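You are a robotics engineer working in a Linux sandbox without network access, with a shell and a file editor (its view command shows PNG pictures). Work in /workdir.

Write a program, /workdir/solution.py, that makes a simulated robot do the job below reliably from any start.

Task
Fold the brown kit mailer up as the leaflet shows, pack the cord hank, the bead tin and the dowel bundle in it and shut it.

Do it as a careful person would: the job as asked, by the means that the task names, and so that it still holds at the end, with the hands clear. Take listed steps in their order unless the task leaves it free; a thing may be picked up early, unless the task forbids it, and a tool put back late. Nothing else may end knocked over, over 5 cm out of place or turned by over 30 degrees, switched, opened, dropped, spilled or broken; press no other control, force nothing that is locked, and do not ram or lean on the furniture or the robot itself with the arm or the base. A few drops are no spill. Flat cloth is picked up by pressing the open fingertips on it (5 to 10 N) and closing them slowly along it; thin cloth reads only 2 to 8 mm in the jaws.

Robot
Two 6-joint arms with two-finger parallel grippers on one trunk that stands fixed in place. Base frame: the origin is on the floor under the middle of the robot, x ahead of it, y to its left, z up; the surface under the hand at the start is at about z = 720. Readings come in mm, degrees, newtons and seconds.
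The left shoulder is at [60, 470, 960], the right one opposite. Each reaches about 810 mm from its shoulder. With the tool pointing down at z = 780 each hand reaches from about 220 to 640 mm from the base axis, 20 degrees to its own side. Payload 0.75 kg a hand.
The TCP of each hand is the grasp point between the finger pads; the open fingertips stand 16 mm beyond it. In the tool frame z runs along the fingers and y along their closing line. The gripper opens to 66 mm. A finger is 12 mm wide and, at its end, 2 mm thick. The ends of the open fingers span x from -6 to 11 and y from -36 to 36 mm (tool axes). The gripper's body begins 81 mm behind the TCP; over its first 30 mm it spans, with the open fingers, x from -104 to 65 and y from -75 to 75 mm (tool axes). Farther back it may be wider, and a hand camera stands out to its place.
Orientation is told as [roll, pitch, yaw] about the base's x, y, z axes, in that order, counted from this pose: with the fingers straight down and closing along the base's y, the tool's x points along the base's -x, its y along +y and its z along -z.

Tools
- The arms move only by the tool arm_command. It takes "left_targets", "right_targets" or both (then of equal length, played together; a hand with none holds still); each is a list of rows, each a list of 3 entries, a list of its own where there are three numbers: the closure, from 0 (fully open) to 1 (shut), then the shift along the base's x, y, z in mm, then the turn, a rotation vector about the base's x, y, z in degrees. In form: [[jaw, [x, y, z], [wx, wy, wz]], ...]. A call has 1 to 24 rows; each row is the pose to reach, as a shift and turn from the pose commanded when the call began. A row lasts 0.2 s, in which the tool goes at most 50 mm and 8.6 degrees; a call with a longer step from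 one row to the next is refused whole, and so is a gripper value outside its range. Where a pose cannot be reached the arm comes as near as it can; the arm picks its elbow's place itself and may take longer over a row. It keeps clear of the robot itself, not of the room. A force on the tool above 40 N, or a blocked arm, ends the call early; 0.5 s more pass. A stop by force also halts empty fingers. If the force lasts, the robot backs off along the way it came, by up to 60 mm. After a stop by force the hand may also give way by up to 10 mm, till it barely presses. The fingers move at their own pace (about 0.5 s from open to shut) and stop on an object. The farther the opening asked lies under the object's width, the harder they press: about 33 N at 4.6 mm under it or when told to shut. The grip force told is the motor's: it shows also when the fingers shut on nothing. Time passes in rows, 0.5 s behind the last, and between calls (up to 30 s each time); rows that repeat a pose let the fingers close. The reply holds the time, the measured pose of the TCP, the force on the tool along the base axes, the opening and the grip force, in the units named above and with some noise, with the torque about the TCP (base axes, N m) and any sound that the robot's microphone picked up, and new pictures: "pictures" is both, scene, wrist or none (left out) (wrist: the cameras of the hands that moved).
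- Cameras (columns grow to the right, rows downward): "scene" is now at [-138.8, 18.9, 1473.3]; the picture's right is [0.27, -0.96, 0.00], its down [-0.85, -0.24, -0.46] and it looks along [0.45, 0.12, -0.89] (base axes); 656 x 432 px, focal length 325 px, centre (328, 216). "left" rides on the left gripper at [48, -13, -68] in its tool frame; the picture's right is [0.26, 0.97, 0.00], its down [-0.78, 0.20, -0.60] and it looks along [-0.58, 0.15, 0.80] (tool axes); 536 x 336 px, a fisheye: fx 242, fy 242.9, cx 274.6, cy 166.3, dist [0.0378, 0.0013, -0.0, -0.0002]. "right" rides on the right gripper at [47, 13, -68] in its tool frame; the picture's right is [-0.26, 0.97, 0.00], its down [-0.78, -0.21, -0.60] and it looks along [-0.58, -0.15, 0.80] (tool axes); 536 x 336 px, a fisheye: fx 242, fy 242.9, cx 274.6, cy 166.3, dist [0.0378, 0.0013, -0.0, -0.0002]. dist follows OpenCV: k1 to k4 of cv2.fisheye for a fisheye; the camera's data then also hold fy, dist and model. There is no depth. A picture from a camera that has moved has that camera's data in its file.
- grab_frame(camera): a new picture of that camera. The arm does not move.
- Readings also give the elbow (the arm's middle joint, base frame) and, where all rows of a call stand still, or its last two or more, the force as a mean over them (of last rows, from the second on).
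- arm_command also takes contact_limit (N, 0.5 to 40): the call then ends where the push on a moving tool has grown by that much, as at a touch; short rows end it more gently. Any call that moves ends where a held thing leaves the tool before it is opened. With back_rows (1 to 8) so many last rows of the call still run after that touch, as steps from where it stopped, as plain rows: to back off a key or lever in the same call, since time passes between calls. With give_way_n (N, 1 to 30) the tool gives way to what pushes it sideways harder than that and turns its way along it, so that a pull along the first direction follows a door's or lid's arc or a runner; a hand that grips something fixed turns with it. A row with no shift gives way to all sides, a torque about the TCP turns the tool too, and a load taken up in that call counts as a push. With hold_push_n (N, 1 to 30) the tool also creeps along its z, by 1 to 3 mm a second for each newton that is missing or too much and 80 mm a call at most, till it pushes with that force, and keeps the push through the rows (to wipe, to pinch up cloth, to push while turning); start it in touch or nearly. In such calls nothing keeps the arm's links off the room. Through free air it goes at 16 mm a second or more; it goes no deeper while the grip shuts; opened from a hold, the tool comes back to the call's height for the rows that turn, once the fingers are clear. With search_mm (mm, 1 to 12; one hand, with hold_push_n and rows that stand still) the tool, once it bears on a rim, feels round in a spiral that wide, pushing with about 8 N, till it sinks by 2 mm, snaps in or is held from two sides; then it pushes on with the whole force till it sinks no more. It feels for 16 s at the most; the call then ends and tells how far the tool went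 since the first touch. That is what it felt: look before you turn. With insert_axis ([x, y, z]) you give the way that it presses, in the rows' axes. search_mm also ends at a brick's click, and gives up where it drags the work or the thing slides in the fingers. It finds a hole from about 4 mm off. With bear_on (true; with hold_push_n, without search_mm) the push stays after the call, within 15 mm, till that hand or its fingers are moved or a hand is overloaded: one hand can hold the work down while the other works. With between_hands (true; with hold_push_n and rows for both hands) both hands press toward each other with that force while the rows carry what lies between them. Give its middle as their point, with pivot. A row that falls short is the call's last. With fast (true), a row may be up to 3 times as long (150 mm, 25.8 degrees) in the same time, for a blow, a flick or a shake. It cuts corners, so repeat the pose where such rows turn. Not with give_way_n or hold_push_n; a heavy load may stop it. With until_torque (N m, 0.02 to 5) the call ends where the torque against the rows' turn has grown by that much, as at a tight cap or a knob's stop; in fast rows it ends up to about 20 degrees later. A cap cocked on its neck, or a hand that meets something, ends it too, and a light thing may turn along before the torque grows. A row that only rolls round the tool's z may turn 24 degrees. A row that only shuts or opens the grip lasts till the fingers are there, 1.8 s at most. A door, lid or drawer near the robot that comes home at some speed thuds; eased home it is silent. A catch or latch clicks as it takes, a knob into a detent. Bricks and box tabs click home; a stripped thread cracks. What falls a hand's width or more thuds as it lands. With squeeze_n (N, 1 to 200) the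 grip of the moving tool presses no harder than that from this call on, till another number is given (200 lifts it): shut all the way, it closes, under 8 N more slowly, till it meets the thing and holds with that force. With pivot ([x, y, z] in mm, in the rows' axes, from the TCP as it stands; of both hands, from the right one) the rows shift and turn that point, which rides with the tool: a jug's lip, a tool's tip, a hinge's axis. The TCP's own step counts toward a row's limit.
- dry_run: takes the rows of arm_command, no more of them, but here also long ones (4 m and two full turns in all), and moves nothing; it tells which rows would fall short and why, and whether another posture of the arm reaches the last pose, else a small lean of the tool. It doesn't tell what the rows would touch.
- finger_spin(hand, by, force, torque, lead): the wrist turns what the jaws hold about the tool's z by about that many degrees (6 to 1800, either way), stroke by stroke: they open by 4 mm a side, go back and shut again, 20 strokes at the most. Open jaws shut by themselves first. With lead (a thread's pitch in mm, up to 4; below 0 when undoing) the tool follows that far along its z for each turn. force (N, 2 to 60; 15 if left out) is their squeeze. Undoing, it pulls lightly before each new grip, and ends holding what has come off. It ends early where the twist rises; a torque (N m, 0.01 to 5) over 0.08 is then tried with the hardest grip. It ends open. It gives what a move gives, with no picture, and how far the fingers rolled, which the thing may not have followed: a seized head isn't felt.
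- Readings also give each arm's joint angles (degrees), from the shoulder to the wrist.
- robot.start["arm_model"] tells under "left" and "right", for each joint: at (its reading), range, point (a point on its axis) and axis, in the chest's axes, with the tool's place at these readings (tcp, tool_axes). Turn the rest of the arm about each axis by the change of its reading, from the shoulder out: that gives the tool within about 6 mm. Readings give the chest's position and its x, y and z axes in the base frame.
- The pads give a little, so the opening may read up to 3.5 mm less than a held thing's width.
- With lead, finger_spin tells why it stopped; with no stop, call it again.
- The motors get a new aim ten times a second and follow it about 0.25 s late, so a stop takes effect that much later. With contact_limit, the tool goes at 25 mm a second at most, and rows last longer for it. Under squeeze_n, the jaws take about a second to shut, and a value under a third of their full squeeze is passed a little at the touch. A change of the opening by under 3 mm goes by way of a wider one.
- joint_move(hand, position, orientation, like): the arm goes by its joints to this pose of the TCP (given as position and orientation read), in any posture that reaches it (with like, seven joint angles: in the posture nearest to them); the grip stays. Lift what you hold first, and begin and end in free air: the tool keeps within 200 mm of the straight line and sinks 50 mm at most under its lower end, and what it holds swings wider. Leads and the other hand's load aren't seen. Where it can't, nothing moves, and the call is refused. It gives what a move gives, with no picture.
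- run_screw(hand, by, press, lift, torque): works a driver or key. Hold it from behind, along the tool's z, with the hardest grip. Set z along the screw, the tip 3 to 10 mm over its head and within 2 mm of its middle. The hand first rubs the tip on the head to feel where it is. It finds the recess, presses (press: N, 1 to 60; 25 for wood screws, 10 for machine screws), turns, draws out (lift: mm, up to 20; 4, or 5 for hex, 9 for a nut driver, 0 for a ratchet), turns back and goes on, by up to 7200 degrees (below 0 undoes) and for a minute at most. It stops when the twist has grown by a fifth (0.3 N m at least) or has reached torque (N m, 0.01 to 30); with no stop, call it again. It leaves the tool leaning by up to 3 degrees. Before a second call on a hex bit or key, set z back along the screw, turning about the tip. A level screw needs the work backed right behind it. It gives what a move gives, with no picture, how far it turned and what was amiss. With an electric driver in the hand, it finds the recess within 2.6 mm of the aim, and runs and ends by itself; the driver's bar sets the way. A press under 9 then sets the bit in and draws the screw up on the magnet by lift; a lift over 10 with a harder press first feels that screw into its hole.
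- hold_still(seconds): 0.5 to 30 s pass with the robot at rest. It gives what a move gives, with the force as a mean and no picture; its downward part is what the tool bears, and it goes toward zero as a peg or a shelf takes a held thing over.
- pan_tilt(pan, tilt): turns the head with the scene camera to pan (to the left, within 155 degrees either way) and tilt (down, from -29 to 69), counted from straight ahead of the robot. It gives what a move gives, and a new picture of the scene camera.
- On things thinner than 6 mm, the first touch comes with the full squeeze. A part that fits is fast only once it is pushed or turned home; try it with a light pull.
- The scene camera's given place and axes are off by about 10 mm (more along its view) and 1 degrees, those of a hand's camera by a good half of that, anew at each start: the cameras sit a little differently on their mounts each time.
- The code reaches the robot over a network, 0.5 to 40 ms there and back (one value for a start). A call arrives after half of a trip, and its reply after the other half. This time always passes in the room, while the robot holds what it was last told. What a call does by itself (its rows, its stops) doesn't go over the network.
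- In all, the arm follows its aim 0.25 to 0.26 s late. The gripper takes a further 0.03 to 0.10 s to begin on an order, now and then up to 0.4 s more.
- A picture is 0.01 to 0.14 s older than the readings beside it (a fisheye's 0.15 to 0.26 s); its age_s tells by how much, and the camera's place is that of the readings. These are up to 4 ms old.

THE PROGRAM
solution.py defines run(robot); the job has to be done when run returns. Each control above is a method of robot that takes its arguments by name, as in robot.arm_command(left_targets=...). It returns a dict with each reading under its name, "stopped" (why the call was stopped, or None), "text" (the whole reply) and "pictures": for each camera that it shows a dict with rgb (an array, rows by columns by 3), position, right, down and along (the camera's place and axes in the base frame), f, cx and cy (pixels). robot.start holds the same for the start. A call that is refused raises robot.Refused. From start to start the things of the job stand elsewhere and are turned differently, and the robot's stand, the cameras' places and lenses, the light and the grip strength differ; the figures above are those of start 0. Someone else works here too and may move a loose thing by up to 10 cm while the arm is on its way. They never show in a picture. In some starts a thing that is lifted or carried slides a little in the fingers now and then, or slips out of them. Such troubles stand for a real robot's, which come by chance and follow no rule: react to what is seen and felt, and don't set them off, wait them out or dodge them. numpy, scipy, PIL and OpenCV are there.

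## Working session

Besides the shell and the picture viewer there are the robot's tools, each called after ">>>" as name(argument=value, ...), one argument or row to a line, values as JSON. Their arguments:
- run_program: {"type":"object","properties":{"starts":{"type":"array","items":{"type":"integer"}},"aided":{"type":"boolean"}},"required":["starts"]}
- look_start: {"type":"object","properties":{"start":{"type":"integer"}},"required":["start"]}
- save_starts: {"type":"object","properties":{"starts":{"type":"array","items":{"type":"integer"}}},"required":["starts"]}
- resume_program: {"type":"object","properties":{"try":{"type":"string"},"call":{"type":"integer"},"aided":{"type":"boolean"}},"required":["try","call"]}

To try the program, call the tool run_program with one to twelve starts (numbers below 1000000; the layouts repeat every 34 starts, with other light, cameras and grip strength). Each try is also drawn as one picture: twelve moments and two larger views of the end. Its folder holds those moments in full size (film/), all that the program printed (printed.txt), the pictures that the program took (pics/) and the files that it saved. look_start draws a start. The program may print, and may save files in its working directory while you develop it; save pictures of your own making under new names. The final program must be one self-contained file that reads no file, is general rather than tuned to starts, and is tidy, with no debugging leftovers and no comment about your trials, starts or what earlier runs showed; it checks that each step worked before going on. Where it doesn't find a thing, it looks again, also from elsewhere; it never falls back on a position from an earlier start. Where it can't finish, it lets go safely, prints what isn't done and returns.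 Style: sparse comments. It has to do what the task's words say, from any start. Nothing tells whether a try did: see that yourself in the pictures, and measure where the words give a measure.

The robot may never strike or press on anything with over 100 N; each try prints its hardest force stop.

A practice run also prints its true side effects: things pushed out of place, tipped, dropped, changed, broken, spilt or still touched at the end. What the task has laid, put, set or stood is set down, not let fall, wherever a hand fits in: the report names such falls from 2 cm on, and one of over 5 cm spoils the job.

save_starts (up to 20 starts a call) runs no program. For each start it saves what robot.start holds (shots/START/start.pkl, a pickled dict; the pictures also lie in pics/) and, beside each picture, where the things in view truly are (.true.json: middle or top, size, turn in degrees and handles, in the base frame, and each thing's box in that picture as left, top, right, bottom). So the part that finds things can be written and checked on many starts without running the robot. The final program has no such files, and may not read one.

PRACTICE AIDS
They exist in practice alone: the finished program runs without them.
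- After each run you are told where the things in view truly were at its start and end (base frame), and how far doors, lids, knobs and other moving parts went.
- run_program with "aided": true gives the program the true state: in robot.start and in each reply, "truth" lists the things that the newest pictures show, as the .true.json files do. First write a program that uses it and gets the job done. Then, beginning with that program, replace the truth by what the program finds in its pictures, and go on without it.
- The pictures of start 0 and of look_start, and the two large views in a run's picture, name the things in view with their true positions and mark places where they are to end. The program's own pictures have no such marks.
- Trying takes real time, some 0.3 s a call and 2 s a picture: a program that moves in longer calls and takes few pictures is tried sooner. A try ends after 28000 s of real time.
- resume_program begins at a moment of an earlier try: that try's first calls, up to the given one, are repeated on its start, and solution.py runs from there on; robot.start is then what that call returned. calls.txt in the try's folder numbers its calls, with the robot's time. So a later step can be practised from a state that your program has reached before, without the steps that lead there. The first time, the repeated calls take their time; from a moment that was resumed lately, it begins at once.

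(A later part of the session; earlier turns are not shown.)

```bash
cd /workdir; wc -l src/*.py dev/*.py; cat src/a_geom.py
```

```text
   271 src/a_geom.py
    85 src/b_view.py
   171 src/c_blank.py
    79 src/c_panels.py
   209 src/d_bench.py
   402 src/e_fold.py
   139 src/f_pack.py
   136 src/g_job.py
    57 dev/base.py
    58 dev/dry.py
    24 dev/e1.py
    31 dev/e2.py
    40 dev/flatfit.py
    47 dev/hands.py
   125 dev/harness.py
    18 dev/lg.py
   171 dev/lib1.py
   101 dev/model.py
    10 dev/ps.py
    19 dev/x1.py
    20 dev/x10.py
    15 dev/x11.py
    19 dev/x12.py
    16 dev/x13.py
    16 dev/x14.py
    16 dev/x15.py
    22 dev/x16.py
    21 dev/x17.py
    25 dev/x18.py
    20 dev/x19.py
    21 dev/x2.py
     6 dev/x20.py
    10 dev/x21.py
    13 dev/x22.py
    18 dev/x23.py
    13 dev/x24.py
    17 dev/x25.py
    14 dev/x3.py
    36 dev/x30.py
    16 dev/x31.py
    20 dev/x4.py
    25 dev/x5.py
    16 dev/x6.py
    29 dev/x7.py
    25 dev/x8.py
    29 dev/x9.py
  2691 total
"""Folds a roll-end mailer, packs three things in it and shuts it. Lengths in mm, angles in degrees."""
import re
from collections import namedtuple

import cv2
import numpy as np
from scipy.optimize import least_squares
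from scipy.spatial import cKDTree
from scipy.spatial.transform import Rotation

SIDE = {'left': 1, 'right': -1}
OTHER = {'left': 'right', 'right': 'left'}
DOWN = np.diag([-1., 1., -1.])
UP = np.array([0., 0., 1.])
TABLE = 720.
CARD = 2.8


class Trouble(Exception):
    pass


# ---------------------------------------------------------------- geometry

def vec(*a):
    return np.array(a, float)


def unit(v):
    v = np.asarray(v, float)
    return v / np.linalg.norm(v, axis=-1, keepdims=True)


def turn(w):
    return cv2.Rodrigues(np.radians(np.asarray(w, float)))[0]


def turn_of(R):
    return Rotation.from_matrix(R).as_rotvec(degrees=True)


def rx(a):
    return turn([a, 0, 0])


def ry(a):
    return turn([0, a, 0])


def rz(a):
    return turn([0, 0, a])


def sin(a):
    return np.sin(np.radians(a))


def cos(a):
    return np.cos(np.radians(a))


def atan2(y, x):
    return np.degrees(np.arctan2(y, x))


def wrap(a, period=360):
    return (a + period / 2) % period - period / 2


# ---------------------------------------------------------------- arms

JOINT_LOW = vec(-175, -104, 2, -175, 8, -175)
JOINT_HIGH = vec(175, 70, 178, 175, 126, 175)
STIFFNESS = vec(1., 4.6, 4., .9, 3., .2)  # N m per degree
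TIP = vec(3.5, 0, 15.6)

# A waypoint: the point between the fingertips, the tool's axes, the opening and a force to exert there.
Way = namedtuple('Way', 'p R jaw push', defaults=(None, np.zeros(3)))


def shoulder(hand):
    return vec(60, 470 * SIDE[hand], 960)


def forward(hand, q):
    s = SIDE[hand]
    R = rz(-s * q[0]) @ ry(q[1])
    p = shoulder(hand) + R @ vec(60, 0, 300)
    R = R @ ry(q[2])
    p = p + 300 * R[:, 2]
    R = R @ rz(-s * q[3]) @ ry(q[4]) @ rz(-s * q[5])
    return p + 200 * R[:, 2], R


def inverse(hand, p, R):
    s = SIDE[hand]
    w = p - 200 * R[:, 2] - shoulder(hand)
    upper, flat, d = np.hypot(60, 300), np.hypot(w[0], w[1]), np.linalg.norm(w)
    heading, rise = atan2(w[1], w[0]), atan2(flat, w[2])
    q1 = rise - np.degrees(np.arccos(min(1, (upper ** 2 + d * d - 9e4) / (2 * upper * d)))) - 11.31
    fore = rise + np.degrees(np.arccos(min(1, (9e4 + d * d - upper ** 2) / (600 * d))))
    M = (rz(heading) @ ry(fore)).T @ R
    return vec(-s * heading, q1, fore - q1, -s * atan2(M[1, 2], M[0, 2]),
               np.degrees(np.arccos(np.clip(M[2, 2], -1, 1))), -s * atan2(M[2, 1], -M[2, 0]))


def slack(q):
    """How far the joints sag under the arm's weight, and how far friction holds them back."""
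    elbow = sin(q[1] + q[2])
    load = .6 * sin(q[1] + 11) + .4 * elbow
    return vec(0, 1.55 * load, .15 + .23 * elbow, 0, 0, 0), vec(.12, .24 + .78 * load, .28 + .13 * elbow, .17, .16, .2)


def read_pose(reply, hand):
    R = Rotation.from_euler('xyz', reply[hand + '_orientation'], degrees=True).as_matrix() @ DOWN
    return np.array(reply[hand + '_position'], float), R


def camera_pose(picture):
    axes = np.array([picture['right'], picture['down'], picture['along']], float).T
    return np.array(picture['position'], float), Rotation.from_matrix(axes).as_matrix()


def subdivide(last, waypoints, step, swing):
    """Rows of waypoints, one for each hand, no longer than step and swing."""
    rows = []
    for points in waypoints:
        points = [b._replace(jaw=a.jaw) if b.jaw is None else b for a, b in zip(last, points)]
        legs = [(a, b, turn_of(b.R @ a.R.T)) for a, b in zip(last, points)]
        n = int(np.ceil(max(max(np.linalg.norm(b.p - a.p) / step, np.linalg.norm(w) / swing, 1) for a, b, w in legs) - 1e-3))
        rows += [[Way(a.p + (b.p - a.p) * f, turn(w * f) @ a.R, a.jaw + (b.jaw - a.jaw) * f, a.push + (b.push - a.push) * f)
                  for a, b, w in legs] for f in np.arange(1, n + 1) / n]
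        last = points
    return rows


class Arm:
    """One arm in true coordinates: undoes the joints' offsets, sag and friction."""

    def __init__(self, name, reply):
        self.name, self.side = name, SIDE[name]
        self.offset, self.mount = np.zeros(6), np.zeros(6)
        self.take(reply)
        self.start_afresh()
        self.jaw = self.gap
        (p, R), (camera_p, camera_R) = read_pose(reply, name), camera_pose(reply['pictures'][name])
        self.seat = R.T @ (camera_p - p), R.T @ camera_R

    def take(self, reply):
        self.q = inverse(self.name, *read_pose(reply, self.name))
        self.gap = float(reply[self.name + '_finger_gap'])
        self.force = np.array(reply.get(self.name + '_mean force', reply[self.name + '_contact_force']), float)

    def at_ease(self):
        """The command that holds the arm where it is."""
        return forward(self.name, self.q - slack(self.q)[0])

    def start_afresh(self):
        self.sent, self.aim, self.strained = self.at_ease(), self.q.copy(), self.q.copy()
        self.lead, self.drift, self.push = np.zeros(6), np.zeros(3), np.zeros(3)

    def pose(self, q=None):
        """The point between the fingertips and the tool's axes."""
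        p, R = forward(self.name, (self.q if q is None else q) + self.offset)
        return p + R @ TIP, R

    def joints(self, tip, R):
        return inverse(self.name, tip - R @ TIP, R) - self.offset

    def margin(self, tip, R):
        q = self.joints(tip, R)
        return min((q - JOINT_LOW).min(), (JOINT_HIGH - q).min())

    def jacobian(self, q):
        tip = self.pose(q)[0]
        return np.array([self.pose(q + step)[0] - tip for step in np.eye(6) * .01]) * 100

    def command(self, q, push):
        strained = q + (np.degrees(self.jacobian(q) @ push / 1000) / STIFFNESS if push.any() else 0)
        self.lead = np.clip(self.lead + (strained - self.strained) / .12, -1, 1)
        self.aim, self.strained, self.push = q, strained, push
        sag, friction = slack(q)
        p, R = forward(self.name, strained - sag + friction * self.lead)
        return p + self.drift, R

    def miss(self):
        return self.pose(self.aim)[0] - self.pose()[0]

    def here(self):
        return Way(*self.pose(self.aim), self.jaw, self.push)

    def sweep(self, ways):
        """Joint by joint from pose to pose, so that the wrist unwinds the way that its range allows."""
        stops, path = [self.aim] + [self.joints(w.p, w.R) for w in ways], []
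        for a, b, way in zip(stops, stops[1:], ways):
            n = int((np.abs(b - a) / (5, 5, 5, 7.5, 7.5, 7.5)).max()) + 1
            path += [Way(*self.pose(a + (b - a) * f), way.jaw) for f in np.arange(1, n + 1) / n]
        return path


class Hands:
    def __init__(self, robot):
        self.robot, self.reply, self.heard, self.carrying = robot, robot.start, '', None
        self.arms = {h: Arm(h, robot.start) for h in SIDE}

    def __getitem__(self, hand):
        return self.arms[hand]

    def take(self, reply):
        self.reply = reply
        self.heard += ' '.join(line for line in reply['text'].split('\n') if line.startswith('heard'))
        for arm in self.arms.values():
            arm.take(reply)
        return reply

    def move(self, paths, step=38., swing=7., rest=0, free=0., pictures='none', **options):
        """paths: hand -> waypoints, as many for each hand. free: nothing is touched; this share of the miss is learnt."""
        arms = [self[h] for h in paths]
        dense = subdivide([a.here() for a in arms], zip(*paths.values()), step, swing)
        dense += [dense[-1]] * rest
        for i, arm in enumerate(arms):
            if min(arm.margin(*points[i][:2]) for points in dense) < min(0, arm.margin(*arm.here()[:2]) - 1):
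                raise Trouble("a place is out of the %s hand's reach" % arm.name)
        rows = [[Way(*a.command(a.joints(w.p, w.R), w.push), w.jaw) for a, w in zip(arms, points)] for points in dense]
        self.send(arms, subdivide([Way(*a.sent, a.jaw) for a in arms], rows, 49.5, 8.5), pictures, options)
        for arm in arms if free else ():
            arm.drift = arm.drift + free * np.clip(arm.miss(), -5, 5)

    def send(self, arms, rows, pictures, options):
        while rows:
            size = int(np.ceil(len(rows) / np.ceil(len(rows) / 24)))
            part = list(zip(*rows[:size]))
            targets = {a.name + '_targets': [[float(np.clip(1 - jaw / 66, 0, 1)), (p - a.sent[0]).tolist(),
                                              turn_of(R @ a.sent[1].T).tolist()] for p, R, jaw, _ in mine]
                       for a, mine in zip(arms, part)}
            reply = self.take(self.robot.arm_command(**targets, pictures='none' if rows[size:] else pictures, **options))
            for arm, mine in zip(arms, part):
                arm.sent, arm.jaw = mine[-1][:2], mine[-1][2]
            stop = reply['stopped'] or ''
            if 'left the tool' in stop and not self.carrying:
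                # A flap slid off the fingers. The stop has eased both hands, so both take up their aims again.
                idle = [a for a in self.arms.values() if a not in arms]
                rows = rows[int(re.search(r'row (\d+)', stop)[1]):] or rows[-1:]
                rows, arms = [row + [Way(*a.sent, a.jaw) for a in idle] for row in rows], arms + idle
                for arm in arms:
                    arm.sent = arm.at_ease()
                rows = subdivide([Way(*a.sent, w.jaw) for a, w in zip(arms, rows[0])], rows, 49.5, 8.5)
            elif stop or 'out of reach' in reply['text']:
                for arm in self.arms.values() if stop else arms:
                    arm.start_afresh()
                raise Trouble(stop or 'an arm fell short')
            else:
                rows = rows[size:]

    def go(self, hand, *waypoints, **options):
        self.move({hand: waypoints}, **options)

    def reach(self, hand, *waypoints):
        """Through free air, and on till the hand has come to rest on its aim."""
        self.go(hand, *waypoints, step=25, free=.7)
        arm = self[hand]
        for _ in range(2):
            if np.linalg.norm(arm.miss()) > 2.5:
                arm.strained = arm.joints(arm.pose()[0], arm.here().R)
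                self.go(hand, arm.here(), free=.4)

    def wait(self, seconds):
        self.take(self.robot.hold_still(seconds=seconds))

    def look(self, camera):
        return View(self.robot.grab_frame(camera=camera)['pictures'][camera], self.arms.get(camera))
```

```bash
cd /workdir; cat src/e_fold.py
```

```text
# ---------------------------------------------------------------- folding
# A crease keeps a little over half of the angle that it was bent to, so flaps are bent well past square.

class Folder(Bench):
    def drag(self, goal):
        """Slides the mailer over the table with both hands pressed on it. Leaning fingers would jam."""
        hands, start = self.hands, self.box
        self.press_card(goal)
        at, aim = {h: self.tip(h) for h in SIDE}, goal.values()
        marks = np.array([start.local(hands[h].pose()[0]) for h in SIDE])
        for _ in range(3):
            self.box = Frame(*aim)
            try:
                hands.move({h: [self.pose(h, at[h], push=-7 * UP)] for h in SIDE}, step=8, swing=3)
            finally:
                now = np.array([hands[h].pose()[0] for h in SIDE])
                yaw = atan2(*(now[0] - now[1])[1::-1]) - atan2(*(marks[0] - marks[1])[1::-1])
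                self.box = Frame(*(now.mean(0) - rz(yaw) @ marks.mean(0))[:2], yaw)
            miss = goal.values() - self.box.values()
            if np.abs(miss * (1, 1, 2)).max() < 5:
                break
            aim = aim + .8 * miss
        self.leave_card()

    def carry(self, goal):
        """Slides the box by its front wall."""
        hand, go = 'left' if self.box.y > 0 else 'right', self.hands.go

        def astride(y, z, jaw, pitch=4.):
            return self.pose(hand, (-54 - z * cos(self.angles['front']) - (pitch - 4) / 2, y, z), 28, pitch, -90, jaw)

        self.travel({hand: astride(10, 100, 30, 16)})
        self.hands.reach(hand, astride(-10, 72, 30, 16))
        self.hands.reach(hand, astride(-20, 48, 30, 14), astride(-25, 39, 30))
        go(hand, astride(-25, 39, 0), rest=3, squeeze_n=33)
        if not 1 < self.hands[hand].gap < 7:
            raise Trouble('the fingers missed the front wall')
        self.box = goal
        go(hand, astride(-25, 39, 0), step=12, swing=3)
        go(hand, astride(-25, 39, 30), rest=2)
        go(hand, astride(-20, 48, 30, 14), astride(10, 100, 30, 16))

    def pry_start(self, hand, x, rim):
        return self.pose(hand, (x, rim + 10, 42), 6, jaw=56, finger=OUT)

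    def pry(self, hand, x, crease, length, top, force):
        """Catches the rim of a flap that lies flat and lifts it, pressing toward its crease."""
        def finger(r, z, push=(0, 0, 0)):
            return self.pose(hand, (x, crease + r, z), 6, jaw=56, push=push, finger=OUT)

        def where():
            return self.tip(hand, OUT) - (0, crease, 0)

        def arc(a, lift, down=0.):
            # The arm is stiffest along itself, so the push leans that way.
            out, up = OUT * cos(a) + UP * sin(a), UP * cos(a) - OUT * sin(a)
            return finger(radius * cos(a), ground + radius * sin(a), lift * up - force * (out - (.3, 0, 0)) - down * UP)

        self.hands.reach(hand, self.pry_start(hand, x, crease + length), finger(length + 10, 9))
        self.hands.go(hand, finger(length + 10, 0), finger(length + 10, 0, -5 * UP), step=4)
        radius, ground = length - 1, where()[2]
        if ground > 5:
            raise Trouble('the %s fingertip did not get down to the table' % hand)
        for _ in range(2):
            self.hands.go(hand, arc(0, 0, 3.5), step=3)
            x, radius, ground = where()
        if abs(radius - length) > 7:
            raise Trouble("the %s hand missed a flap's rim" % hand)
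        angle, lift, first = 0., 2., [arc(0, 0)]
        for _ in range(12):
            by = min(18, top + 3 - angle)
            self.hands.go(hand, *first, *[arc(angle + by * f / 3, lift) for f in (1, 2, 3)], step=30)
            _, r, z = where() - ground * UP
            if np.hypot(r, z) < radius - 5 - angle / 4:
                raise Trouble('a flap slid off the %s fingertip' % hand)
            angle, lift, first = atan2(z, r), np.clip(lift + .08 * (angle + by - atan2(z, r)) - .4, 0, 5), []
            if angle > top - 4:
                break
        self.lift(hand, (0, 14, 8))

    def pinch(self, hand, panel, at, angles, toward, jaw=0., push=(0, 0, 0), back=0., way_up=-1):
        """The fingertips on either face of a panel, at a point of the flat blank, pointing nearest to toward."""
        flip = vec(1, SIDE[hand], 1)
        p, R = folded(angles)[panel]
        y, z = R[:, 2] * SIDE[hand] * way_up, flip * toward
        z = unit(z - (z @ y) * y)
        return Way(self.box(p + R @ (flip * (*at, CARD / 2)) - back * z), self.box.R @ np.c_[np.cross(y, z), y, z],
                   jaw, self.box.R @ (flip * push))

    def behind_lid(self, hand, b, y=75., gap=3., radius=102., force=0.):
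        """One finger behind the lid; the other, in front of it, ends in the notch between wing and ear."""
        lean, roll = (np.interp(b, (0, 30, 60, 90, 110, 130, 145, 157), values) for values in
                      ((57, 57, 51, 45, 45, 35, 23, 15), (-180, -145, -114, -90, -50, -20, -5, -5)))
        normal = vec(sin(b), 0, -cos(b))
        return self.pose(hand, vec(54 + radius * cos(b), y, radius * sin(b)) + gap * normal, lean, 0, roll, 60,
                         -force * normal, normal + 1e-3 * OUT)

    def lift_lid(self):
        """Gets a finger under a wing and brings lid and back wall half up."""
        hand, other, go = 'right', 'left', self.hands.go

        def beside(y, z):
            return self.pose(hand, (174, y, z), 57, 0, -180, 60, finger=OUT)

        if self.angles['right wing'] < 10 and self.angles['back'] < 5:
            self.hold(other, (165, 40), 35, force=16, also=self.pry_start(hand, 174, 132))
            self.pry(hand, 174, 82, 50, 36, 9.5)
            self.angles['right wing'] = 18
            self.unpin((0, 10, 30))
        self.hold(other, (-5, 20), 25, 5, -90, 17, also=beside(152, 45))
        self.hands.reach(hand, beside(148, 16), beside(143, 6))
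        go(hand, beside(128, 3), beside(114, 3), step=5)
        go(hand, *[self.behind_lid(hand, b, np.interp(b, (2, 18), (110, 75)), 0, np.interp(b, (10, 45), (120, 105)))
                   for b in (5, 10, 18, 30, 45, 60, 70, 80)], step=12)
        self.hands.wait(2)
        go(hand, *[self.behind_lid(hand, b) for b in (60, 45, 35)], self.behind_lid(hand, 35, 165, 10), step=20)
        self.angles.update(back=34, lid=8)
        self.unpin((0, 15, 28))

    def raise_back(self):
        hand, other, start, go = 'right', 'left', self.angles['back'], self.hands.go
        wing = self.angles['right wing']

        def pinched(bend, jaw=0., back=0.):
            return self.pinch(hand, 'right wing', (168, 104), dict(self.angles, **{'right wing': bend}), (0, -.85, -.5), jaw, back=back, way_up=1)

        def pushed(b, force=0., gap=2.):
            return self.behind_lid(hand, b, 73, gap, np.interp(b, (45, 85), (102, 82)), force * b / 150)

        self.hold(other, (-5, 155), 35, 0, -180, 20, also=self.behind_lid(hand, start, 175, 20))
        go(hand, pushed(start, gap=20), free=.4)
        go(hand, *[pushed(b, 3) for b in (*np.arange(start, 110, 15), 110, 120, 130, 140, 147)], step=15)
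        self.hands.wait(30)
        go(hand, *map(pushed, (140, 130, 120, 110, 100, 90, 82)), pushed(82, gap=10), step=25)
        self.angles['back'] = 84
        self.follow()
        if wing > 10:
            # Left bent, the wing would stand in the side wall's way.
            go(hand, pinched(wing, 50), free=.4)
            go(hand, pinched(wing), pinched(wing), pinched(-wing), rest=5, squeeze_n=33)
            go(hand, pinched(0), pinched(0, 40), pinched(0, 40), pinched(0, 40, 70))
            self.angles['right wing'] = 3
        else:
            go(hand, self.behind_lid(hand, 82, 170, 10))
        self.unpin()

    def lift_front(self):
        """Gets a finger under a front ear and brings the front wall half up by it."""
        hand, other, go = 'right', 'left', self.hands.go
        ear = hand + ' front ear'

        def pinched(b, jaw=0., back=0., force=0., bend=None):
            angles = {'front': b, ear: np.interp(b, (10, 80), (42, 30)) if bend is None else bend}
            return self.pinch(hand, ear, (-88, 112), angles, (0, -.65, -.75), jaw, force * vec(sin(b), 0, cos(b)), back)

        def beside(y, z, lean=56., jaw=56.):
            return self.pose(hand, (-88, y, z), lean, 0, 0, jaw, finger=OUT)

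        flat = self.angles[ear] < 10 and self.angles['front'] < 8
        self.hold(other, (-22, 20), 40, 5, -180, 17, also=self.pry_start(hand, -77, 139) if flat else beside(160, 45))
        if flat:
            self.pry(hand, -77, 90, 49, 45, 7)
            self.follow()
        self.hands.reach(hand, beside(155, 35), beside(152, 10), beside(146, 4))
        go(hand, beside(120, 4), beside(118, 5, 48, 30), pinched(0, 30), pinched(0), step=8, rest=3, squeeze_n=25)
        if self.hands[hand].gap < 1:
            raise Trouble('the fingers missed the front ear')
        go(hand, *[pinched(b, force=4 * min(1, b / 15)) for b in (8, 15, 22, 35, 50, 65, 80, 95)], step=10)
        self.hands.wait(3)
        go(hand, pinched(70), pinched(45, bend=20), pinched(45, 30, bend=20), pinched(45, 30, 45, bend=20), step=20)
        self.angles.update({'front': 38, ear: 20})
        self.unpin((0, 15, 28))

    def before_front(self, hand, b, y, force=0., gap=3.):
        at = vec(-54 - 46 * cos(b) - gap * sin(b), y, CARD / 2 + 46 * sin(b) - gap * cos(b))
        return self.pose(hand, at, 22, np.interp(b, (70, 130), (4, 14)), -90, push=force * b / 150 * vec(sin(b), 0, cos(b)))

    def raise_front(self):
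        hand, other, start = 'right', 'left', self.angles['front']
        entry = self.pose(hand, (-54 - 57 * cos(start) - 16, -40, max(10, 38 * sin(start) - 8)), 22, 4, -90)
        self.hold(other, (16, 120), 40, 5, -180, 20, also=shifted(entry, 50 * UP))
        self.hands.reach(hand, entry)
        self.hands.go(hand, *[self.before_front(hand, b, -40, 4) for b in (*np.arange(start + 12, 136, 15), 145)], step=12)
        self.hands.wait(30)
        self.hands.go(hand, *[self.before_front(hand, b, -40) for b in (135, 120, 105, 90, 75)], step=25)
        self.angles['front'] = 86
        self.lift(hand, (-5, 0, 45))
        self.unpin()

    def square_walls(self, hand):
        """A wall stays a few degrees toward where it was last pushed. Leaning out, its ears would stop the side walls."""
        go = self.hands.go
        self.pin_base(OTHER[hand], self.behind_lid(hand, 76, 175, 18))
        go(hand, self.behind_lid(hand, 76, 73, 18, 82), free=.4)
        go(hand, *[self.behind_lid(hand, b, 73, 2, 82, force) for b, force in ((80, 0), (93, 1))], step=8, rest=4)
        go(hand, self.behind_lid(hand, 78, 73, 14, 82), self.behind_lid(hand, 78, 175, 14), step=25)
        self.travel({hand: shifted(self.before_front(hand, 78, 55, 0, 14), 45 * UP)})
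        self.hands.reach(hand, self.before_front(hand, 78, 55, 0, 14))
        go(hand, self.before_front(hand, 92, 55, 2), step=6, rest=4)
        go(hand, self.before_front(hand, 78, 55, 0, 10), shifted(self.before_front(hand, 78, 55, 0, 14), 45 * UP), step=20)
        self.angles.update(front=87, back=85)
        self.unpin((0, 10, 85))

    def pin_base(self, hand, also):
        self.hold(hand, (0, 38), 15, 10, 180, 18, 90, also)

    def turn_ears(self, hand, walls):
        """The finger pushes low and far out; higher up it would bend the wall and jam the ear on the table."""
        for wall in walls:
            (s, pitch), name = (1, 12) if wall == 'back' else (-1, 0), '%s %s ear' % (hand, wall)

            def pushed(e, force=1.5):
                r, z = np.interp(e, (30, 110), (41, 38)), np.interp(e, (0, 72, 135), (15, 22, 13)) if force else 15
                at = s * (54 - r * sin(e) + 3 * cos(e)), 90 + r * cos(e) + 3 * sin(e), z
                return self.pose(hand, at, 50, pitch, -180, push=force * vec(-s * cos(e), -sin(e), min(0, 2 * cos(e))))

            def beside(x, y, z):
                return self.pose(hand, (s * x, y, z), 50, pitch, -180)

            if wall == walls[0]:
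                self.pin_base(OTHER[hand], beside(82, 175, 40))
            start = min(self.angles[name], 0)
            self.hands.reach(hand, beside(82, 175, 40), pushed(start - 30, 0))
            self.hands.go(hand, *map(pushed, (start, 18, 36, 54, 72)), step=12)
            if np.linalg.norm(self.hands[hand].miss()) > 16:
                raise Trouble('the %s is stuck' % name)
            self.hands.go(hand, *map(pushed, (90, 108, 122, 140 + 2 * s)), step=15)
            self.hands.wait(15)
            self.hands.go(hand, *[pushed(e, 0) for e in (115, 90, 65)], beside(15, 170, 45), step=25)
            self.angles[name] = 84
            self.follow()
        self.unpin((0, 10, 85))

    def pry_side(self, hand):
        self.pin_base(OTHER[hand], self.pry_start(hand, 0, 213))
        self.pry(hand, 0, 155, 58, 62, 9.5)
        self.angles[hand + ' inner'] = 20
        self.unpin((0, 10, 85))

    def crease_side(self, hand):
        """Gets a finger under the side wall's rim, stands the wall up and bends it over.
        The finger bears close to the two creases at the top, or only the farther one would give."""
        go = self.hands.go

        def beside(y, z):
            return self.pose(hand, (0, y, z), 48, jaw=60, finger=OUT)

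        def under(outer, bend, r, force=2.):
            a = outer + bend
            at = 93.2 + 58 * cos(outer) + r * cos(a) + 2 * sin(a), CARD / 2 + 58 * sin(outer) + r * sin(a) - 2 * cos(a)
            return self.pose(hand, (0, *at), min(57, 48 + outer / 3), jaw=60, push=force * vec(0, -sin(a), cos(a)), finger=OUT)

        self.pin_base(OTHER[hand], beside(228, 45))
        self.hands.reach(hand, beside(226, 14), beside(221, 5))
        go(hand, beside(208, 4), beside(200, 7), step=8, squeeze_n=35)
        go(hand, *[under(*a) for a in ((3, 20, 45), (15, 20, 38), (30, 19, 32), (45, 18, 26), (60, 17, 23))], step=10)
        self.follow()
        go(hand, under(75, 17, 22), under(87, 20, 22, 3), under(89, 45, 22, 5), under(89, 70, 23, 6), under(89, 97, 25, 6), step=6)
        self.hands.wait(2)
        go(hand, under(86, 75, 27, 0), under(70, 55, 32, 0), under(48, 42, 38, 0), under(30, 35, 46, 0), step=15)
        self.angles.update({hand + ' outer': 48, hand + ' top': 50, hand + ' inner': 20})
        self.unpin((0, 10, 85))

    def roll_over(self, hand):
        """Rolls the inner wall over the ears and draws its tabs down into their slots."""
        go, arm = self.hands.go, self.hands[hand]

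        def astride(y, z, jaw, lean=58., pitch=0., inward=0., down=0.):
            return self.pose(hand, (-4, y, z), lean, pitch, 0, jaw, (0, -inward, -down), OUT)

        def upright(b):
            return astride(93.2 + 46 * cos(b) + 1.4 * sin(b), 1.4 + 46 * sin(b), 60, 58, 0, 2.5 * sin(b), -2.5 * cos(b))

        def gripped(z, jaw=0., down=0.):
            return self.pose(hand, (-4, 90.3, z), 2, 22, 0, jaw, (0, 0, -down))

        self.pin_base(OTHER[hand], astride(180, 50, 60))
        self.hands.reach(hand, astride(165, 34, 60), astride(140, 26, 60))
        go(hand, *map(upright, (50, 65, 80, 89)), step=10, squeeze_n=35)
        self.follow()
        go(hand, astride(96, 47, 46, 22, 0, 2), astride(96, 40, 40, 15, 14, 2), step=8, swing=5)
        go(hand, astride(96, 32, 36, 13, 22, 2, 1), astride(96, 34, 22, 7, 22, 1.5), step=8, swing=5)
        go(hand, astride(95, 42, 12, 3, 22, 1), step=8, swing=5)
        self.follow()
        self.hands.heard = ''
        go(hand, gripped(45, 10), gripped(45), rest=5, squeeze_n=20)
        for force in (12, 18, 22, 24, 26, 26, 26):
            z = self.tip(hand)[2]
            if 'click' in self.hands.heard or z < 22:
                break
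            go(hand, gripped(z - 1, 0, force), step=3, rest=2)
        self.angles.update({hand + ' outer': 90, hand + ' top': 82, hand + ' inner': 98})
        way = Way(*arm.pose(), 0)
        go(hand, way, way._replace(jaw=34), rest=1)
        go(hand, gripped(85, 34))
        self.unpin((0, 10, 85))

    def roll_side(self, hand):
        outer, bend = self.angles[hand + ' outer'], self.angles[hand + ' top'] + self.angles[hand + ' inner']
        (self.roll_over if outer > 25 and bend > 42 else self.crease_side if outer + bend > 12 else self.pry_side)(hand)

    def seat_side(self, hand):
        def above(z, down=0.):
            return self.pose(hand, (0, 87, z), 8, 22, push=(0, 0, -down))
        self.travel({hand: above(95)})
        self.hands.reach(hand, above(72))
        self.hands.go(hand, above(63, 8), above(63, 15), above(63, 21), step=3, rest=4)
        self.hands.go(hand, above(62), above(90))

    def steady(self, hand, also):
        """Holds the box down by the ridge of a side wall."""
        def above(z, push=(0, 0, 0)):
            return self.pose(hand, (2, 88.5 + max(0, z - 70) / 2, z), 33, 16, push=push)
        self.travel({hand: above(95), OTHER[hand]: also})
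        self.hands.reach(hand, above(69))
        self.hands.go(hand, above(61), above(61, (0, 0, -8)), above(61, (1, -2, -17)), step=3, rest=1)
        self.pin = hand, self.hands[hand].pose()[0]
        if not 55 < self.tip(hand)[2] < 68:
            raise Trouble("the %s hand missed the side wall's ridge" % hand)

    def fold_tuck(self, hand):
        def pinched(t, jaw=0., back=0.):
            angles = dict(self.angles, tuck=t)
            toward = -cos(21) * OUT - sin(21) * folded(angles)['tuck'][1][:, 0]
            return self.pinch(hand, 'tuck', (247, 62), angles, toward, jaw, back=back, way_up=1)

        start = self.angles['tuck']
        self.steady(OTHER[hand], pinched(start, 44, 90))
        self.hands.reach(hand, pinched(start, 44, 30))
        self.hands.reach(hand, pinched(start, 44))
        self.hands.go(hand, pinched(start), rest=3, squeeze_n=33)
        if not 1 < self.hands[hand].gap < 7:
            raise Trouble('the fingers missed the tuck flap')
        self.hands.go(hand, *map(pinched, (*np.arange(start + 15, 130, 15), 138)))
        self.hands.wait(2)
        self.hands.go(hand, *map(pinched, (120, 105, 90, 78)), pinched(78, 30), rest=2)
        self.hands.go(hand, pinched(78, 30, 70))
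        self.angles['tuck'] = 74
        self.unpin()

    def fold_wing(self, hand, top):
        name, flip = hand + ' wing', vec(1, SIDE[hand], 1)

        def pushed(e, force=2., reach=39., gap=2.):
            p, R = folded(dict(self.angles, **{name: e}))[name]
            at = flip * (p + R @ (flip * (164, 82 + reach, -gap)))
            at[0] -= force * cos(e) * (11 if e < 90 else 3)
            return self.pose(hand, at, 65, 0, 180, push=force * R[:, 2] * flip)

        start = self.angles[name] * (self.angles[name] > 45)
        self.steady(OTHER[hand], pushed(0, 0, 120, 25) if not start else pushed(start, 0, 39, 70))
        self.hands.reach(hand, pushed(start, 0, 39, 22))
        self.hands.go(hand, *[pushed(e) for e in (0, 20, 45, 65, 90, 110, 125, 138, top) if e >= start], step=15)
        self.hands.wait(3)
        self.hands.go(hand, *[pushed(e, 0) for e in (125, 100, 75)], pushed(75, 0, 38, 60), step=25)
        self.angles.update({name: 93, 'back': 90})
        self.unpin()

    def shut(self, hand):
        """Takes lid and tuck flap between the fingers like a roof, steers the flap behind the front wall, presses."""
        flip, go = vec(1, SIDE[hand], 1), self.hands.go

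        def roof(slope, tuck, back=90., wider=0.):
            half = (180 - tuck) / 2
            ridge = vec(54 + 58 * cos(back) - 104.7 * cos(slope), 55, CARD / 2 + 58 * sin(back) + 104.7 * sin(slope))
            middle = vec(cos(slope + half), 0, -sin(slope + half))
            y, z = -SIDE[hand] * vec(sin(slope + half), 0, cos(slope + half)), flip * (cos(60) * middle - sin(60) * OUT)
            return Way(self.box(flip * (ridge + 30 * cos(half) * middle)), self.box.R @ np.c_[np.cross(y, z), y, z],
                       60 * sin(half) + 3.5 + wider)

        def pressed(slope, roll, jaw, force=0.):
            R = roof(55 - roll, 110).R
            p = self.box(flip * (54 - 74 * cos(slope) + 1.4 * sin(slope), 55, 60 + 74 * sin(slope) + 1.4 * cos(slope)))
            return Way(p - R[:, 1] * np.sign(R[:, 1] @ self.box.R[:, 0]) * jaw / 2, R, jaw, -force * UP)

        slope = 180 - self.angles['back'] - self.angles['lid']
        way = roof(slope, min(75, self.angles['tuck']), self.angles['back'], 14)
        self.steady(OTHER[hand], shifted(way, -90 * way.R[:, 2]))
        self.hands.reach(hand, shifted(way, -35 * way.R[:, 2]))
        go(hand, way)
        for to, tuck in ((slope - 7, 105), (70, 108), (55, 108), (42, 110), (32, 110), (20, 110)):
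            if to < slope:
                go(hand, roof(to, tuck), step=10)
        go(hand, pressed(19, 25, 50, 1), pressed(16, 10, 64, 2), step=8)
        go(hand, pressed(8, 0, 64, 3), pressed(0, 0, 64, 5), step=8)
        go(hand, pressed(0, 0, 64, 12))
        self.hands.wait(20)
        self.angles.update(lid=90, tuck=89, back=90)
        go(hand, pressed(0, 0, 64), pressed(25, 0, 64), step=10)
        self.unpin()

    def press_lid(self, hand):
        def above(z, down=0.):
            return self.pose(hand, (-30, 10, z), 20, 10, push=(0, 0, -down))
        self.travel({hand: above(125)})
        self.hands.go(hand, above(105), free=.6)
        self.hands.go(hand, above(61, 2), above(61, 12), step=6)
        self.hands.wait(20)
        self.angles.update(lid=90, tuck=89, back=90)
        self.hands.go(hand, above(61), above(100), step=10)
```

```bash
cd /workdir; cat src/c_panels.py src/d_bench.py
```

```text
# ---------------------------------------------------------------- the hinged panels

def mirrored(half):
    return half + [(x, -y) for x, y in half[::-1]]


def panel_table():
    """name -> parent, a point of the crease, its axis and the outline, all as on the flat blank."""
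    table = {
        'base': (None, (0, 0), (1, 0), mirrored([(-54, 93), (54, 93)])),
        'front': ('base', (-54, 0), (0, 1), mirrored([(-54, 90), (-111, 90)])),
        'back': ('base', (54, 0), (0, -1), mirrored([(54, 90), (112, 90)])),
        'lid': ('back', (112, 0), (0, -1), mirrored([(112, 82), (216.7, 82)])),
        'tuck': ('lid', (216.7, 0), (0, -1), mirrored([(216.7, 79), (250, 79), (259, 76), (266, 69), (269, 58)]))}
    for hand, s in SIDE.items():
        for name, parent, y, outline in (
                ('front ear', 'front', 90, [(-57, 90), (-61, 139), (-93, 139), (-108, 114), (-109, 90)]),
                ('back ear', 'back', 90, [(57, 90), (61, 139), (93, 139), (108, 114), (109, 90)]),
                ('outer', 'base', 93.2, [(-55, 93.2), (-55, 151.2), (55, 151.2), (55, 93.2)]),
                ('top', hand + ' outer', 151.2, [(-51, 151.2), (-51, 158.1), (51, 158.1), (51, 151.2)]),
                ('inner', hand + ' top', 158.1, [(-51, 158.1), (-48, 213), (48, 213), (51, 158.1)]),
                ('wing', 'lid', 82, [(114, 82), (116, 94), (122, 105), (135, 116), (159, 132), (192, 132), (211, 82)])):
            table[hand + ' ' + name] = (parent, (0, s * y), (s, 0), [(x, s * y) for x, y in outline])
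    return {name: (parent, vec(*at, CARD / 2), vec(*axis, 0), np.c_[outline, np.full(len(outline), CARD / 2)])
            for name, (parent, at, axis, outline) in table.items()}


PANELS = panel_table()


def folded(angles):
    """name -> shift and turn that take a panel from the flat blank to its place."""
    places = {None: (np.zeros(3), np.eye(3))}
    for name, (parent, at, axis, _) in PANELS.items():
        p, R = places[parent]
        bend = turn(axis * angles.get(name, 0.))
        places[name] = p + R @ (at - bend @ at), R @ bend
    del places[None]
    return places


# ---------------------------------------------------------------- room for the hands

def block(low, high, spacing=9.):
    """Points that fill the space between two sections (z, x from, x to, y from, y to)."""
    points = []
    for z, x0, x1, y0, y1 in np.linspace(low, high, int(abs(high[0] - low[0]) / spacing) + 2):
        xs, ys = (np.linspace(a, b, int(abs(b - a) / spacing) + 2) for a, b in ((x0, x1), (y0, y1)))
        points += [(x, y, z) for x in xs for y in ys]
    return np.array(points)


SIZES = {'bead tin': (44, 44, 20), 'cord hank': (84, 41, 20), 'dowel bundle': (110, 25, 17)}
FINGER = [(15.6, -1.2, 8.3, -.4, 1.1), (-30, -17, 19, 3.6, 17.3), (-55, -24, 31, 4, 26), (-81, -24, 25, 4, 28)]
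FINGER_POINTS = np.vstack([block(a, b) for a, b in zip(FINGER, FINGER[1:])])
BODY_POINTS = np.vstack([block((-81, -30, 22, -75, 75), (-111, -30, 22, -75, 75), 12),
                         block((-95, -104, 0, -26, 26), (-142, -104, 0, -26, 26), 12),
                         block((-64, 40, 66, -30, 30), (-95, 20, 66, -30, 30), 12),
                         block((-111, -36, 36, -36, 36), (-235, -36, 36, -36, 36), 20)])


def hand_points(way, load=None):
    """load: the size of a thing between the fingers."""
    finger = FINGER_POINTS + (0, (load[1] if load else way.jaw) / 2, 0)
    points = [finger, finger * (1, -1, 1), BODY_POINTS]
    if load:
        section = -load[0] / 2, load[0] / 2, -load[1] / 2, load[1] / 2
        points.append(TIP + block((-16, *section), (5, *section)))
    return way.p + (np.vstack(points) - TIP) @ way.R.T


def card_points(box, angles):
    points = []
    for name, (p, R) in folded(angles).items():
        (x0, y0, z), (x1, y1, _) = PANELS[name][3].min(0), PANELS[name][3].max(0)
        points.append(p + np.unique(block((z, x0, x1, y0, y1), (z, x0, x1, y0, y1), 7), axis=0) @ R.T)
    return box(np.vstack(points))


# ---------------------------------------------------------------- getting about

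OUT = vec(0, 1, 0)
DECK, TRUNK = (168., 880.), 132.  # the robot itself: front edge and top of its deck, front of its trunk


def attitude(side, lean=0., pitch=0., roll=0.):
    """Tool axes in the box frame. lean: fingers toward the box's middle; pitch: fingers toward the lid."""
    return rx(-side * lean) @ ry(-pitch) @ rz(-side * roll) @ DOWN


def shifted(way, by, jaw=None):
    return Way(way.p + by, way.R, way.jaw if jaw is None else jaw)


class Bench:
    """The two hands, what is known of the mailer and the things, and ways to move among them."""

    def __init__(self, robot):
        self.robot, self.hands = robot, Hands(robot)
        self.box, self.angles, self.places = None, dict.fromkeys(PANELS, 0.), {}
        self.far, self.scene_pose, self.pin = 600., None, None

    def pose(self, hand, at, lean=0., pitch=0., roll=0., jaw=0., push=(0, 0, 0), finger=None):
        """A waypoint from box coordinates whose y counts toward that hand's side.
        finger: a direction; the fingertip that lies that way goes to the place, not the point between them."""
        flip = vec(1, SIDE[hand], 1)
        at, R = flip * at, attitude(SIDE[hand], lean, pitch, roll)
        if finger is not None:
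            at = at - R[:, 1] * np.sign(R[:, 1] @ (flip * finger)) * jaw / 2
        return Way(self.box(at), self.box.R @ R, jaw, self.box.R @ (flip * push))

    def tip(self, hand, finger=None):
        """Where the hand is, in the terms of pose."""
        arm, flip = self.hands[hand], vec(1, SIDE[hand], 1)
        p, R = arm.pose()
        if finger is not None:
            p = p + R[:, 1] * np.sign(R[:, 1] @ self.box.R @ (flip * finger)) * arm.jaw / 2
        return self.box.local(p) * flip

    def station(self, hand):
        return self.pose(hand, (-75, 143, 177), 35, 0, 30, 66)

    def obstacles(self, hand, *others):
        ways = [self.hands[OTHER[hand]].here(), *others]
        return cKDTree(np.vstack([card_points(self.box, self.angles)] + [hand_points(w) for w in ways]))

    def room(self, ways, obstacles, floor=0., load=None):
        """How near the hand comes to the obstacles, the robot, the floor and what stands behind the work."""
        points = np.vstack([hand_points(w, load) for w in ways])
        x, z = points[:, 0], points[:, 2]
        robot = np.minimum(np.hypot(np.maximum(x - DECK[0], 0), np.maximum(z - DECK[1], 0)), x - TRUNK) - 8
        return min(obstacles.query(points, distance_upper_bound=30)[0].min(), robot.min(), 30,
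                   z.min() - TABLE - floor, (self.far + 15 + .7 * (z - TABLE) - x).min())

    def route(self, hand, goal, others):
        arm = self.hands[hand]
        if arm.margin(goal.p, goal.R) < 0:
            raise Trouble("a place is out of the %s hand's reach" % hand)
        here, obstacles = arm.here(), self.obstacles(hand, *others)
        load = SIZES.get(self.hands.carrying) if arm.jaw < 1 else None

        def room(ways):
            return self.room(ways, obstacles, 15, load)

        def raised(way, by):
            return shifted(way, by * unit(UP - way.R[:, 2]), way.jaw)

        aside = Way(*self.pose(hand, (-30, 250, 170), 15)[:2], goal.jaw)
        wanted, best = min(16, room([here]) - 1, room([goal]) - 1), (-np.inf, None)
        for vias in ([], [raised(here, 50)], [raised(goal, 50)], [raised(here, 70), raised(goal, 70)],
                     [raised(here, 50), aside._replace(R=here.R), aside._replace(R=goal.R), raised(goal, 50)],
                     [raised(here, 70), aside, raised(goal, 70)]):
            if all(arm.margin(w.p, w.R) > 1 for w in vias):
                path = arm.sweep(vias + [goal])
                best = max(best, (room(path), path), key=lambda option: option[0])
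                if best[0] >= wanted:
                    break
        return best[1]

    def travel(self, goals, **options):
        paths = {h: self.route(h, w, [v for k, v in goals.items() if k != h]) for h, w in goals.items()}
        n = max(map(len, paths.values()))
        self.hands.move({h: p + p[-1:] * (n - len(p)) for h, p in paths.items()}, step=48, swing=8.4, free=.3, **options)

    def hold(self, hand, at, lean, pitch=0., roll=0., force=15., high=32., also=None):
        """Pins the card to the table with the shut fingertips. also: where the other hand goes meanwhile."""
        def over(z, push=0.):
            return self.pose(hand, (*at, z), lean, pitch, roll, push=(0, 0, -push))
        self.travel({hand: over(high), **({OTHER[hand]: also} if also else {})})
        self.hands.go(hand, over(10), free=.6)
        self.hands.go(hand, over(3), over(3, force), step=4)
        self.pin = hand, self.hands[hand].pose()[0]

    def press_card(self, goal):
        """Sets both hands on the card, at spots that they can still reach with the mailer at the goal."""
        hands, spots = self.hands, {}
        choices = [(0, 165), (30, 135)] + ([(85, 112), (170, 105)] if self.angles['back'] < 10 else [])
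        for h in SIDE:
            def ease(spot):
                ways = [Way(box(spot[0], spot[1] * SIDE[h], 3), box.R @ DOWN, 0) for box in (self.box, goal)]
                return min(min(hands[h].margin(w.p, w.R), (w.p[0] - 255) / 2, 8) for w in ways) + spot[1] / 100
            spots[h] = max(choices, key=ease)

        def over(h, z, force=0.):
            return self.pose(h, (*spots[h], z), push=-force * UP)

        self.travel({h: over(h, 45) for h in SIDE})
        hands.move({h: [over(h, 14)] for h in SIDE}, free=.6)
        hands.move({h: [over(h, 4), over(h, 4, 4)] for h in SIDE}, step=4)
        for _ in range(2):
            hands.move({h: [over(h, self.tip(h)[2], 7)] for h in SIDE})

    def leave_card(self):
        ends = {h: Way(*self.hands[h].pose(), 0) for h in SIDE}
        self.hands.move({h: [w._replace(push=-7 * UP), w, shifted(w, 30 * UP)] for h, w in ends.items()}, step=12)

    def follow(self):
        """The pinning fingertips stick to the card, so they tell how far it has slid."""
        hand, was = self.pin
        self.pin = hand, self.hands[hand].pose()[0]
        self.box = Frame(*(self.box.origin + self.pin[1] - was)[:2], self.box.yaw)

    def unpin(self, by=(0, 20, 30)):
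        (hand, _), self.pin = self.pin, None
        self.lift(hand, by)

    def lift(self, hand, by, jaw=None):
        way = shifted(self.hands[hand].here(), 0)
        self.hands.go(hand, way, shifted(way, self.box.R @ (vec(1, SIDE[hand], 1) * by), jaw), step=20)

    def withdraw(self):
        """Lets go of everything and draws the hands back along their fingers, the pinning hand last."""
        order = sorted(SIDE, key=lambda hand: bool(self.pin) and self.pin[0] == hand)
        self.hands.carrying = self.pin = None
        for hand in order:
            arm = self.hands[hand]
            way = Way(*arm.pose(), min(66, arm.gap + 22) if arm.gap > 1.5 else 0)
            for back in (70 * unit(.4 * UP - way.R[:, 2]), 50 * UP + 20 * self.box.R[:, 0], 20 * UP):
                try:
                    self.hands.go(hand, way, way, shifted(way, back), step=20, squeeze_n=33)
                    break
                except Trouble:
                    way = Way(*arm.pose(), way.jaw)

    # ------------------------------------------------------------ looking

    def look_down(self):
        view = self.hands.look('scene')
        view.p, view.R = self.scene_pose
        return view

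    def views(self, goals):
        self.travel(goals, rest=1, pictures='wrist')
        return [View(self.hands.reply['pictures'][h], self.hands[h]) for h in goals]

    def observe(self, *changed, hands=SIDE):
        """Finds the mailer anew, and the angles of the panels that may have changed."""
        views = self.views({h: self.station(h) for h in hands}) + [self.look_down()]
        self.box, self.angles = self.fit(views, changed)

    def find_blank(self):
        self.hands.move({h: [Way(vec(330, 330 * SIDE[h], 950), DOWN, 66)] for h in SIDE}, free=.6)
        for pan, tilt in ((0, 58), (15, 64), (-15, 52), (0, 68)):
            view = View(self.hands.take(self.robot.pan_tilt(pan=pan, tilt=tilt))['pictures']['scene'])
            score, self.box, _ = search_blank(view, (330, 0), 280, np.arange(-60, 61, 3))
            if score > .4:
                return view
        raise Trouble('the flat mailer is not to be seen')

    def calibrate(self):
        """The blank serves as the pattern for setting both arms and all cameras in one frame."""
        scene, views, matches = self.find_blank(), {h: [] for h in SIDE}, []
        for at, *angles in (((0, 130, 150), 30, -10, 0), ((-10, 125, 90), 50, 0, 0), ((40, 130, 120), 15, 0, 90),
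                            ((100, 120, 130), 20, 10, 120), ((10, 170, 70), 25, 20, 70), ((-20, 110, 110), 10, -15, 30),
                            ((-30, 143, 177), 35, 0, 30)):
            goals = {}
            for h in SIDE:
                for out in range(0, 200, 15):
                    tip, R = self.pose(h, at, *angles)[:2]
                    way = Way(tip + out * unit(vec(-.3, SIDE[h], 0)), R, 66)
                    way.p[0] += max(0, DECK[0] + 15 - hand_points(way)[:, 0].min())
                    if self.hands[h].margin(way.p, R) > 6:
                        goals[h] = way
                        break
            try:
                seen = self.views(goals) if goals else ()
            except Trouble:
                continue
            for view in seen:
                views[view.arm.name].append(view)
                matches.append((view, match_blank(view, self.box)))
        matches = [m for m in matches if m[1]]
        if min(sum(view.arm.name == h for view, _ in matches) for h in SIDE) < 3:
            raise Trouble("the hands' cameras do not make out the blank")
        seen, fingers = self.box, [match_fingers(views[h]) for h in SIDE]
        self.box, misses = solve_calibration(self.hands, seen, matches, fingers)
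        if np.sort(misses)[-2] > 4:
            raise Trouble('the pictures of the blank do not agree')
        self.press_card(self.box)
        touches = [(h, self.hands[h].q) for h in SIDE]
        self.leave_card()
        self.box = solve_calibration(self.hands, seen, matches, fingers, touches)[0]
        back = self.box.R @ seen.R.T
        self.scene_pose = fit_camera(scene, self.box, (self.box.origin + back @ (scene.p - seen.origin), back @ scene.R), (5, 3, 3))[0]
        self.far = max(580, self.box(np.c_[OUTLINE, OUTLINE[:, 0] * 0])[:, 0].max())
        return [view.replaced() for h in SIDE for view in views[h]]
```

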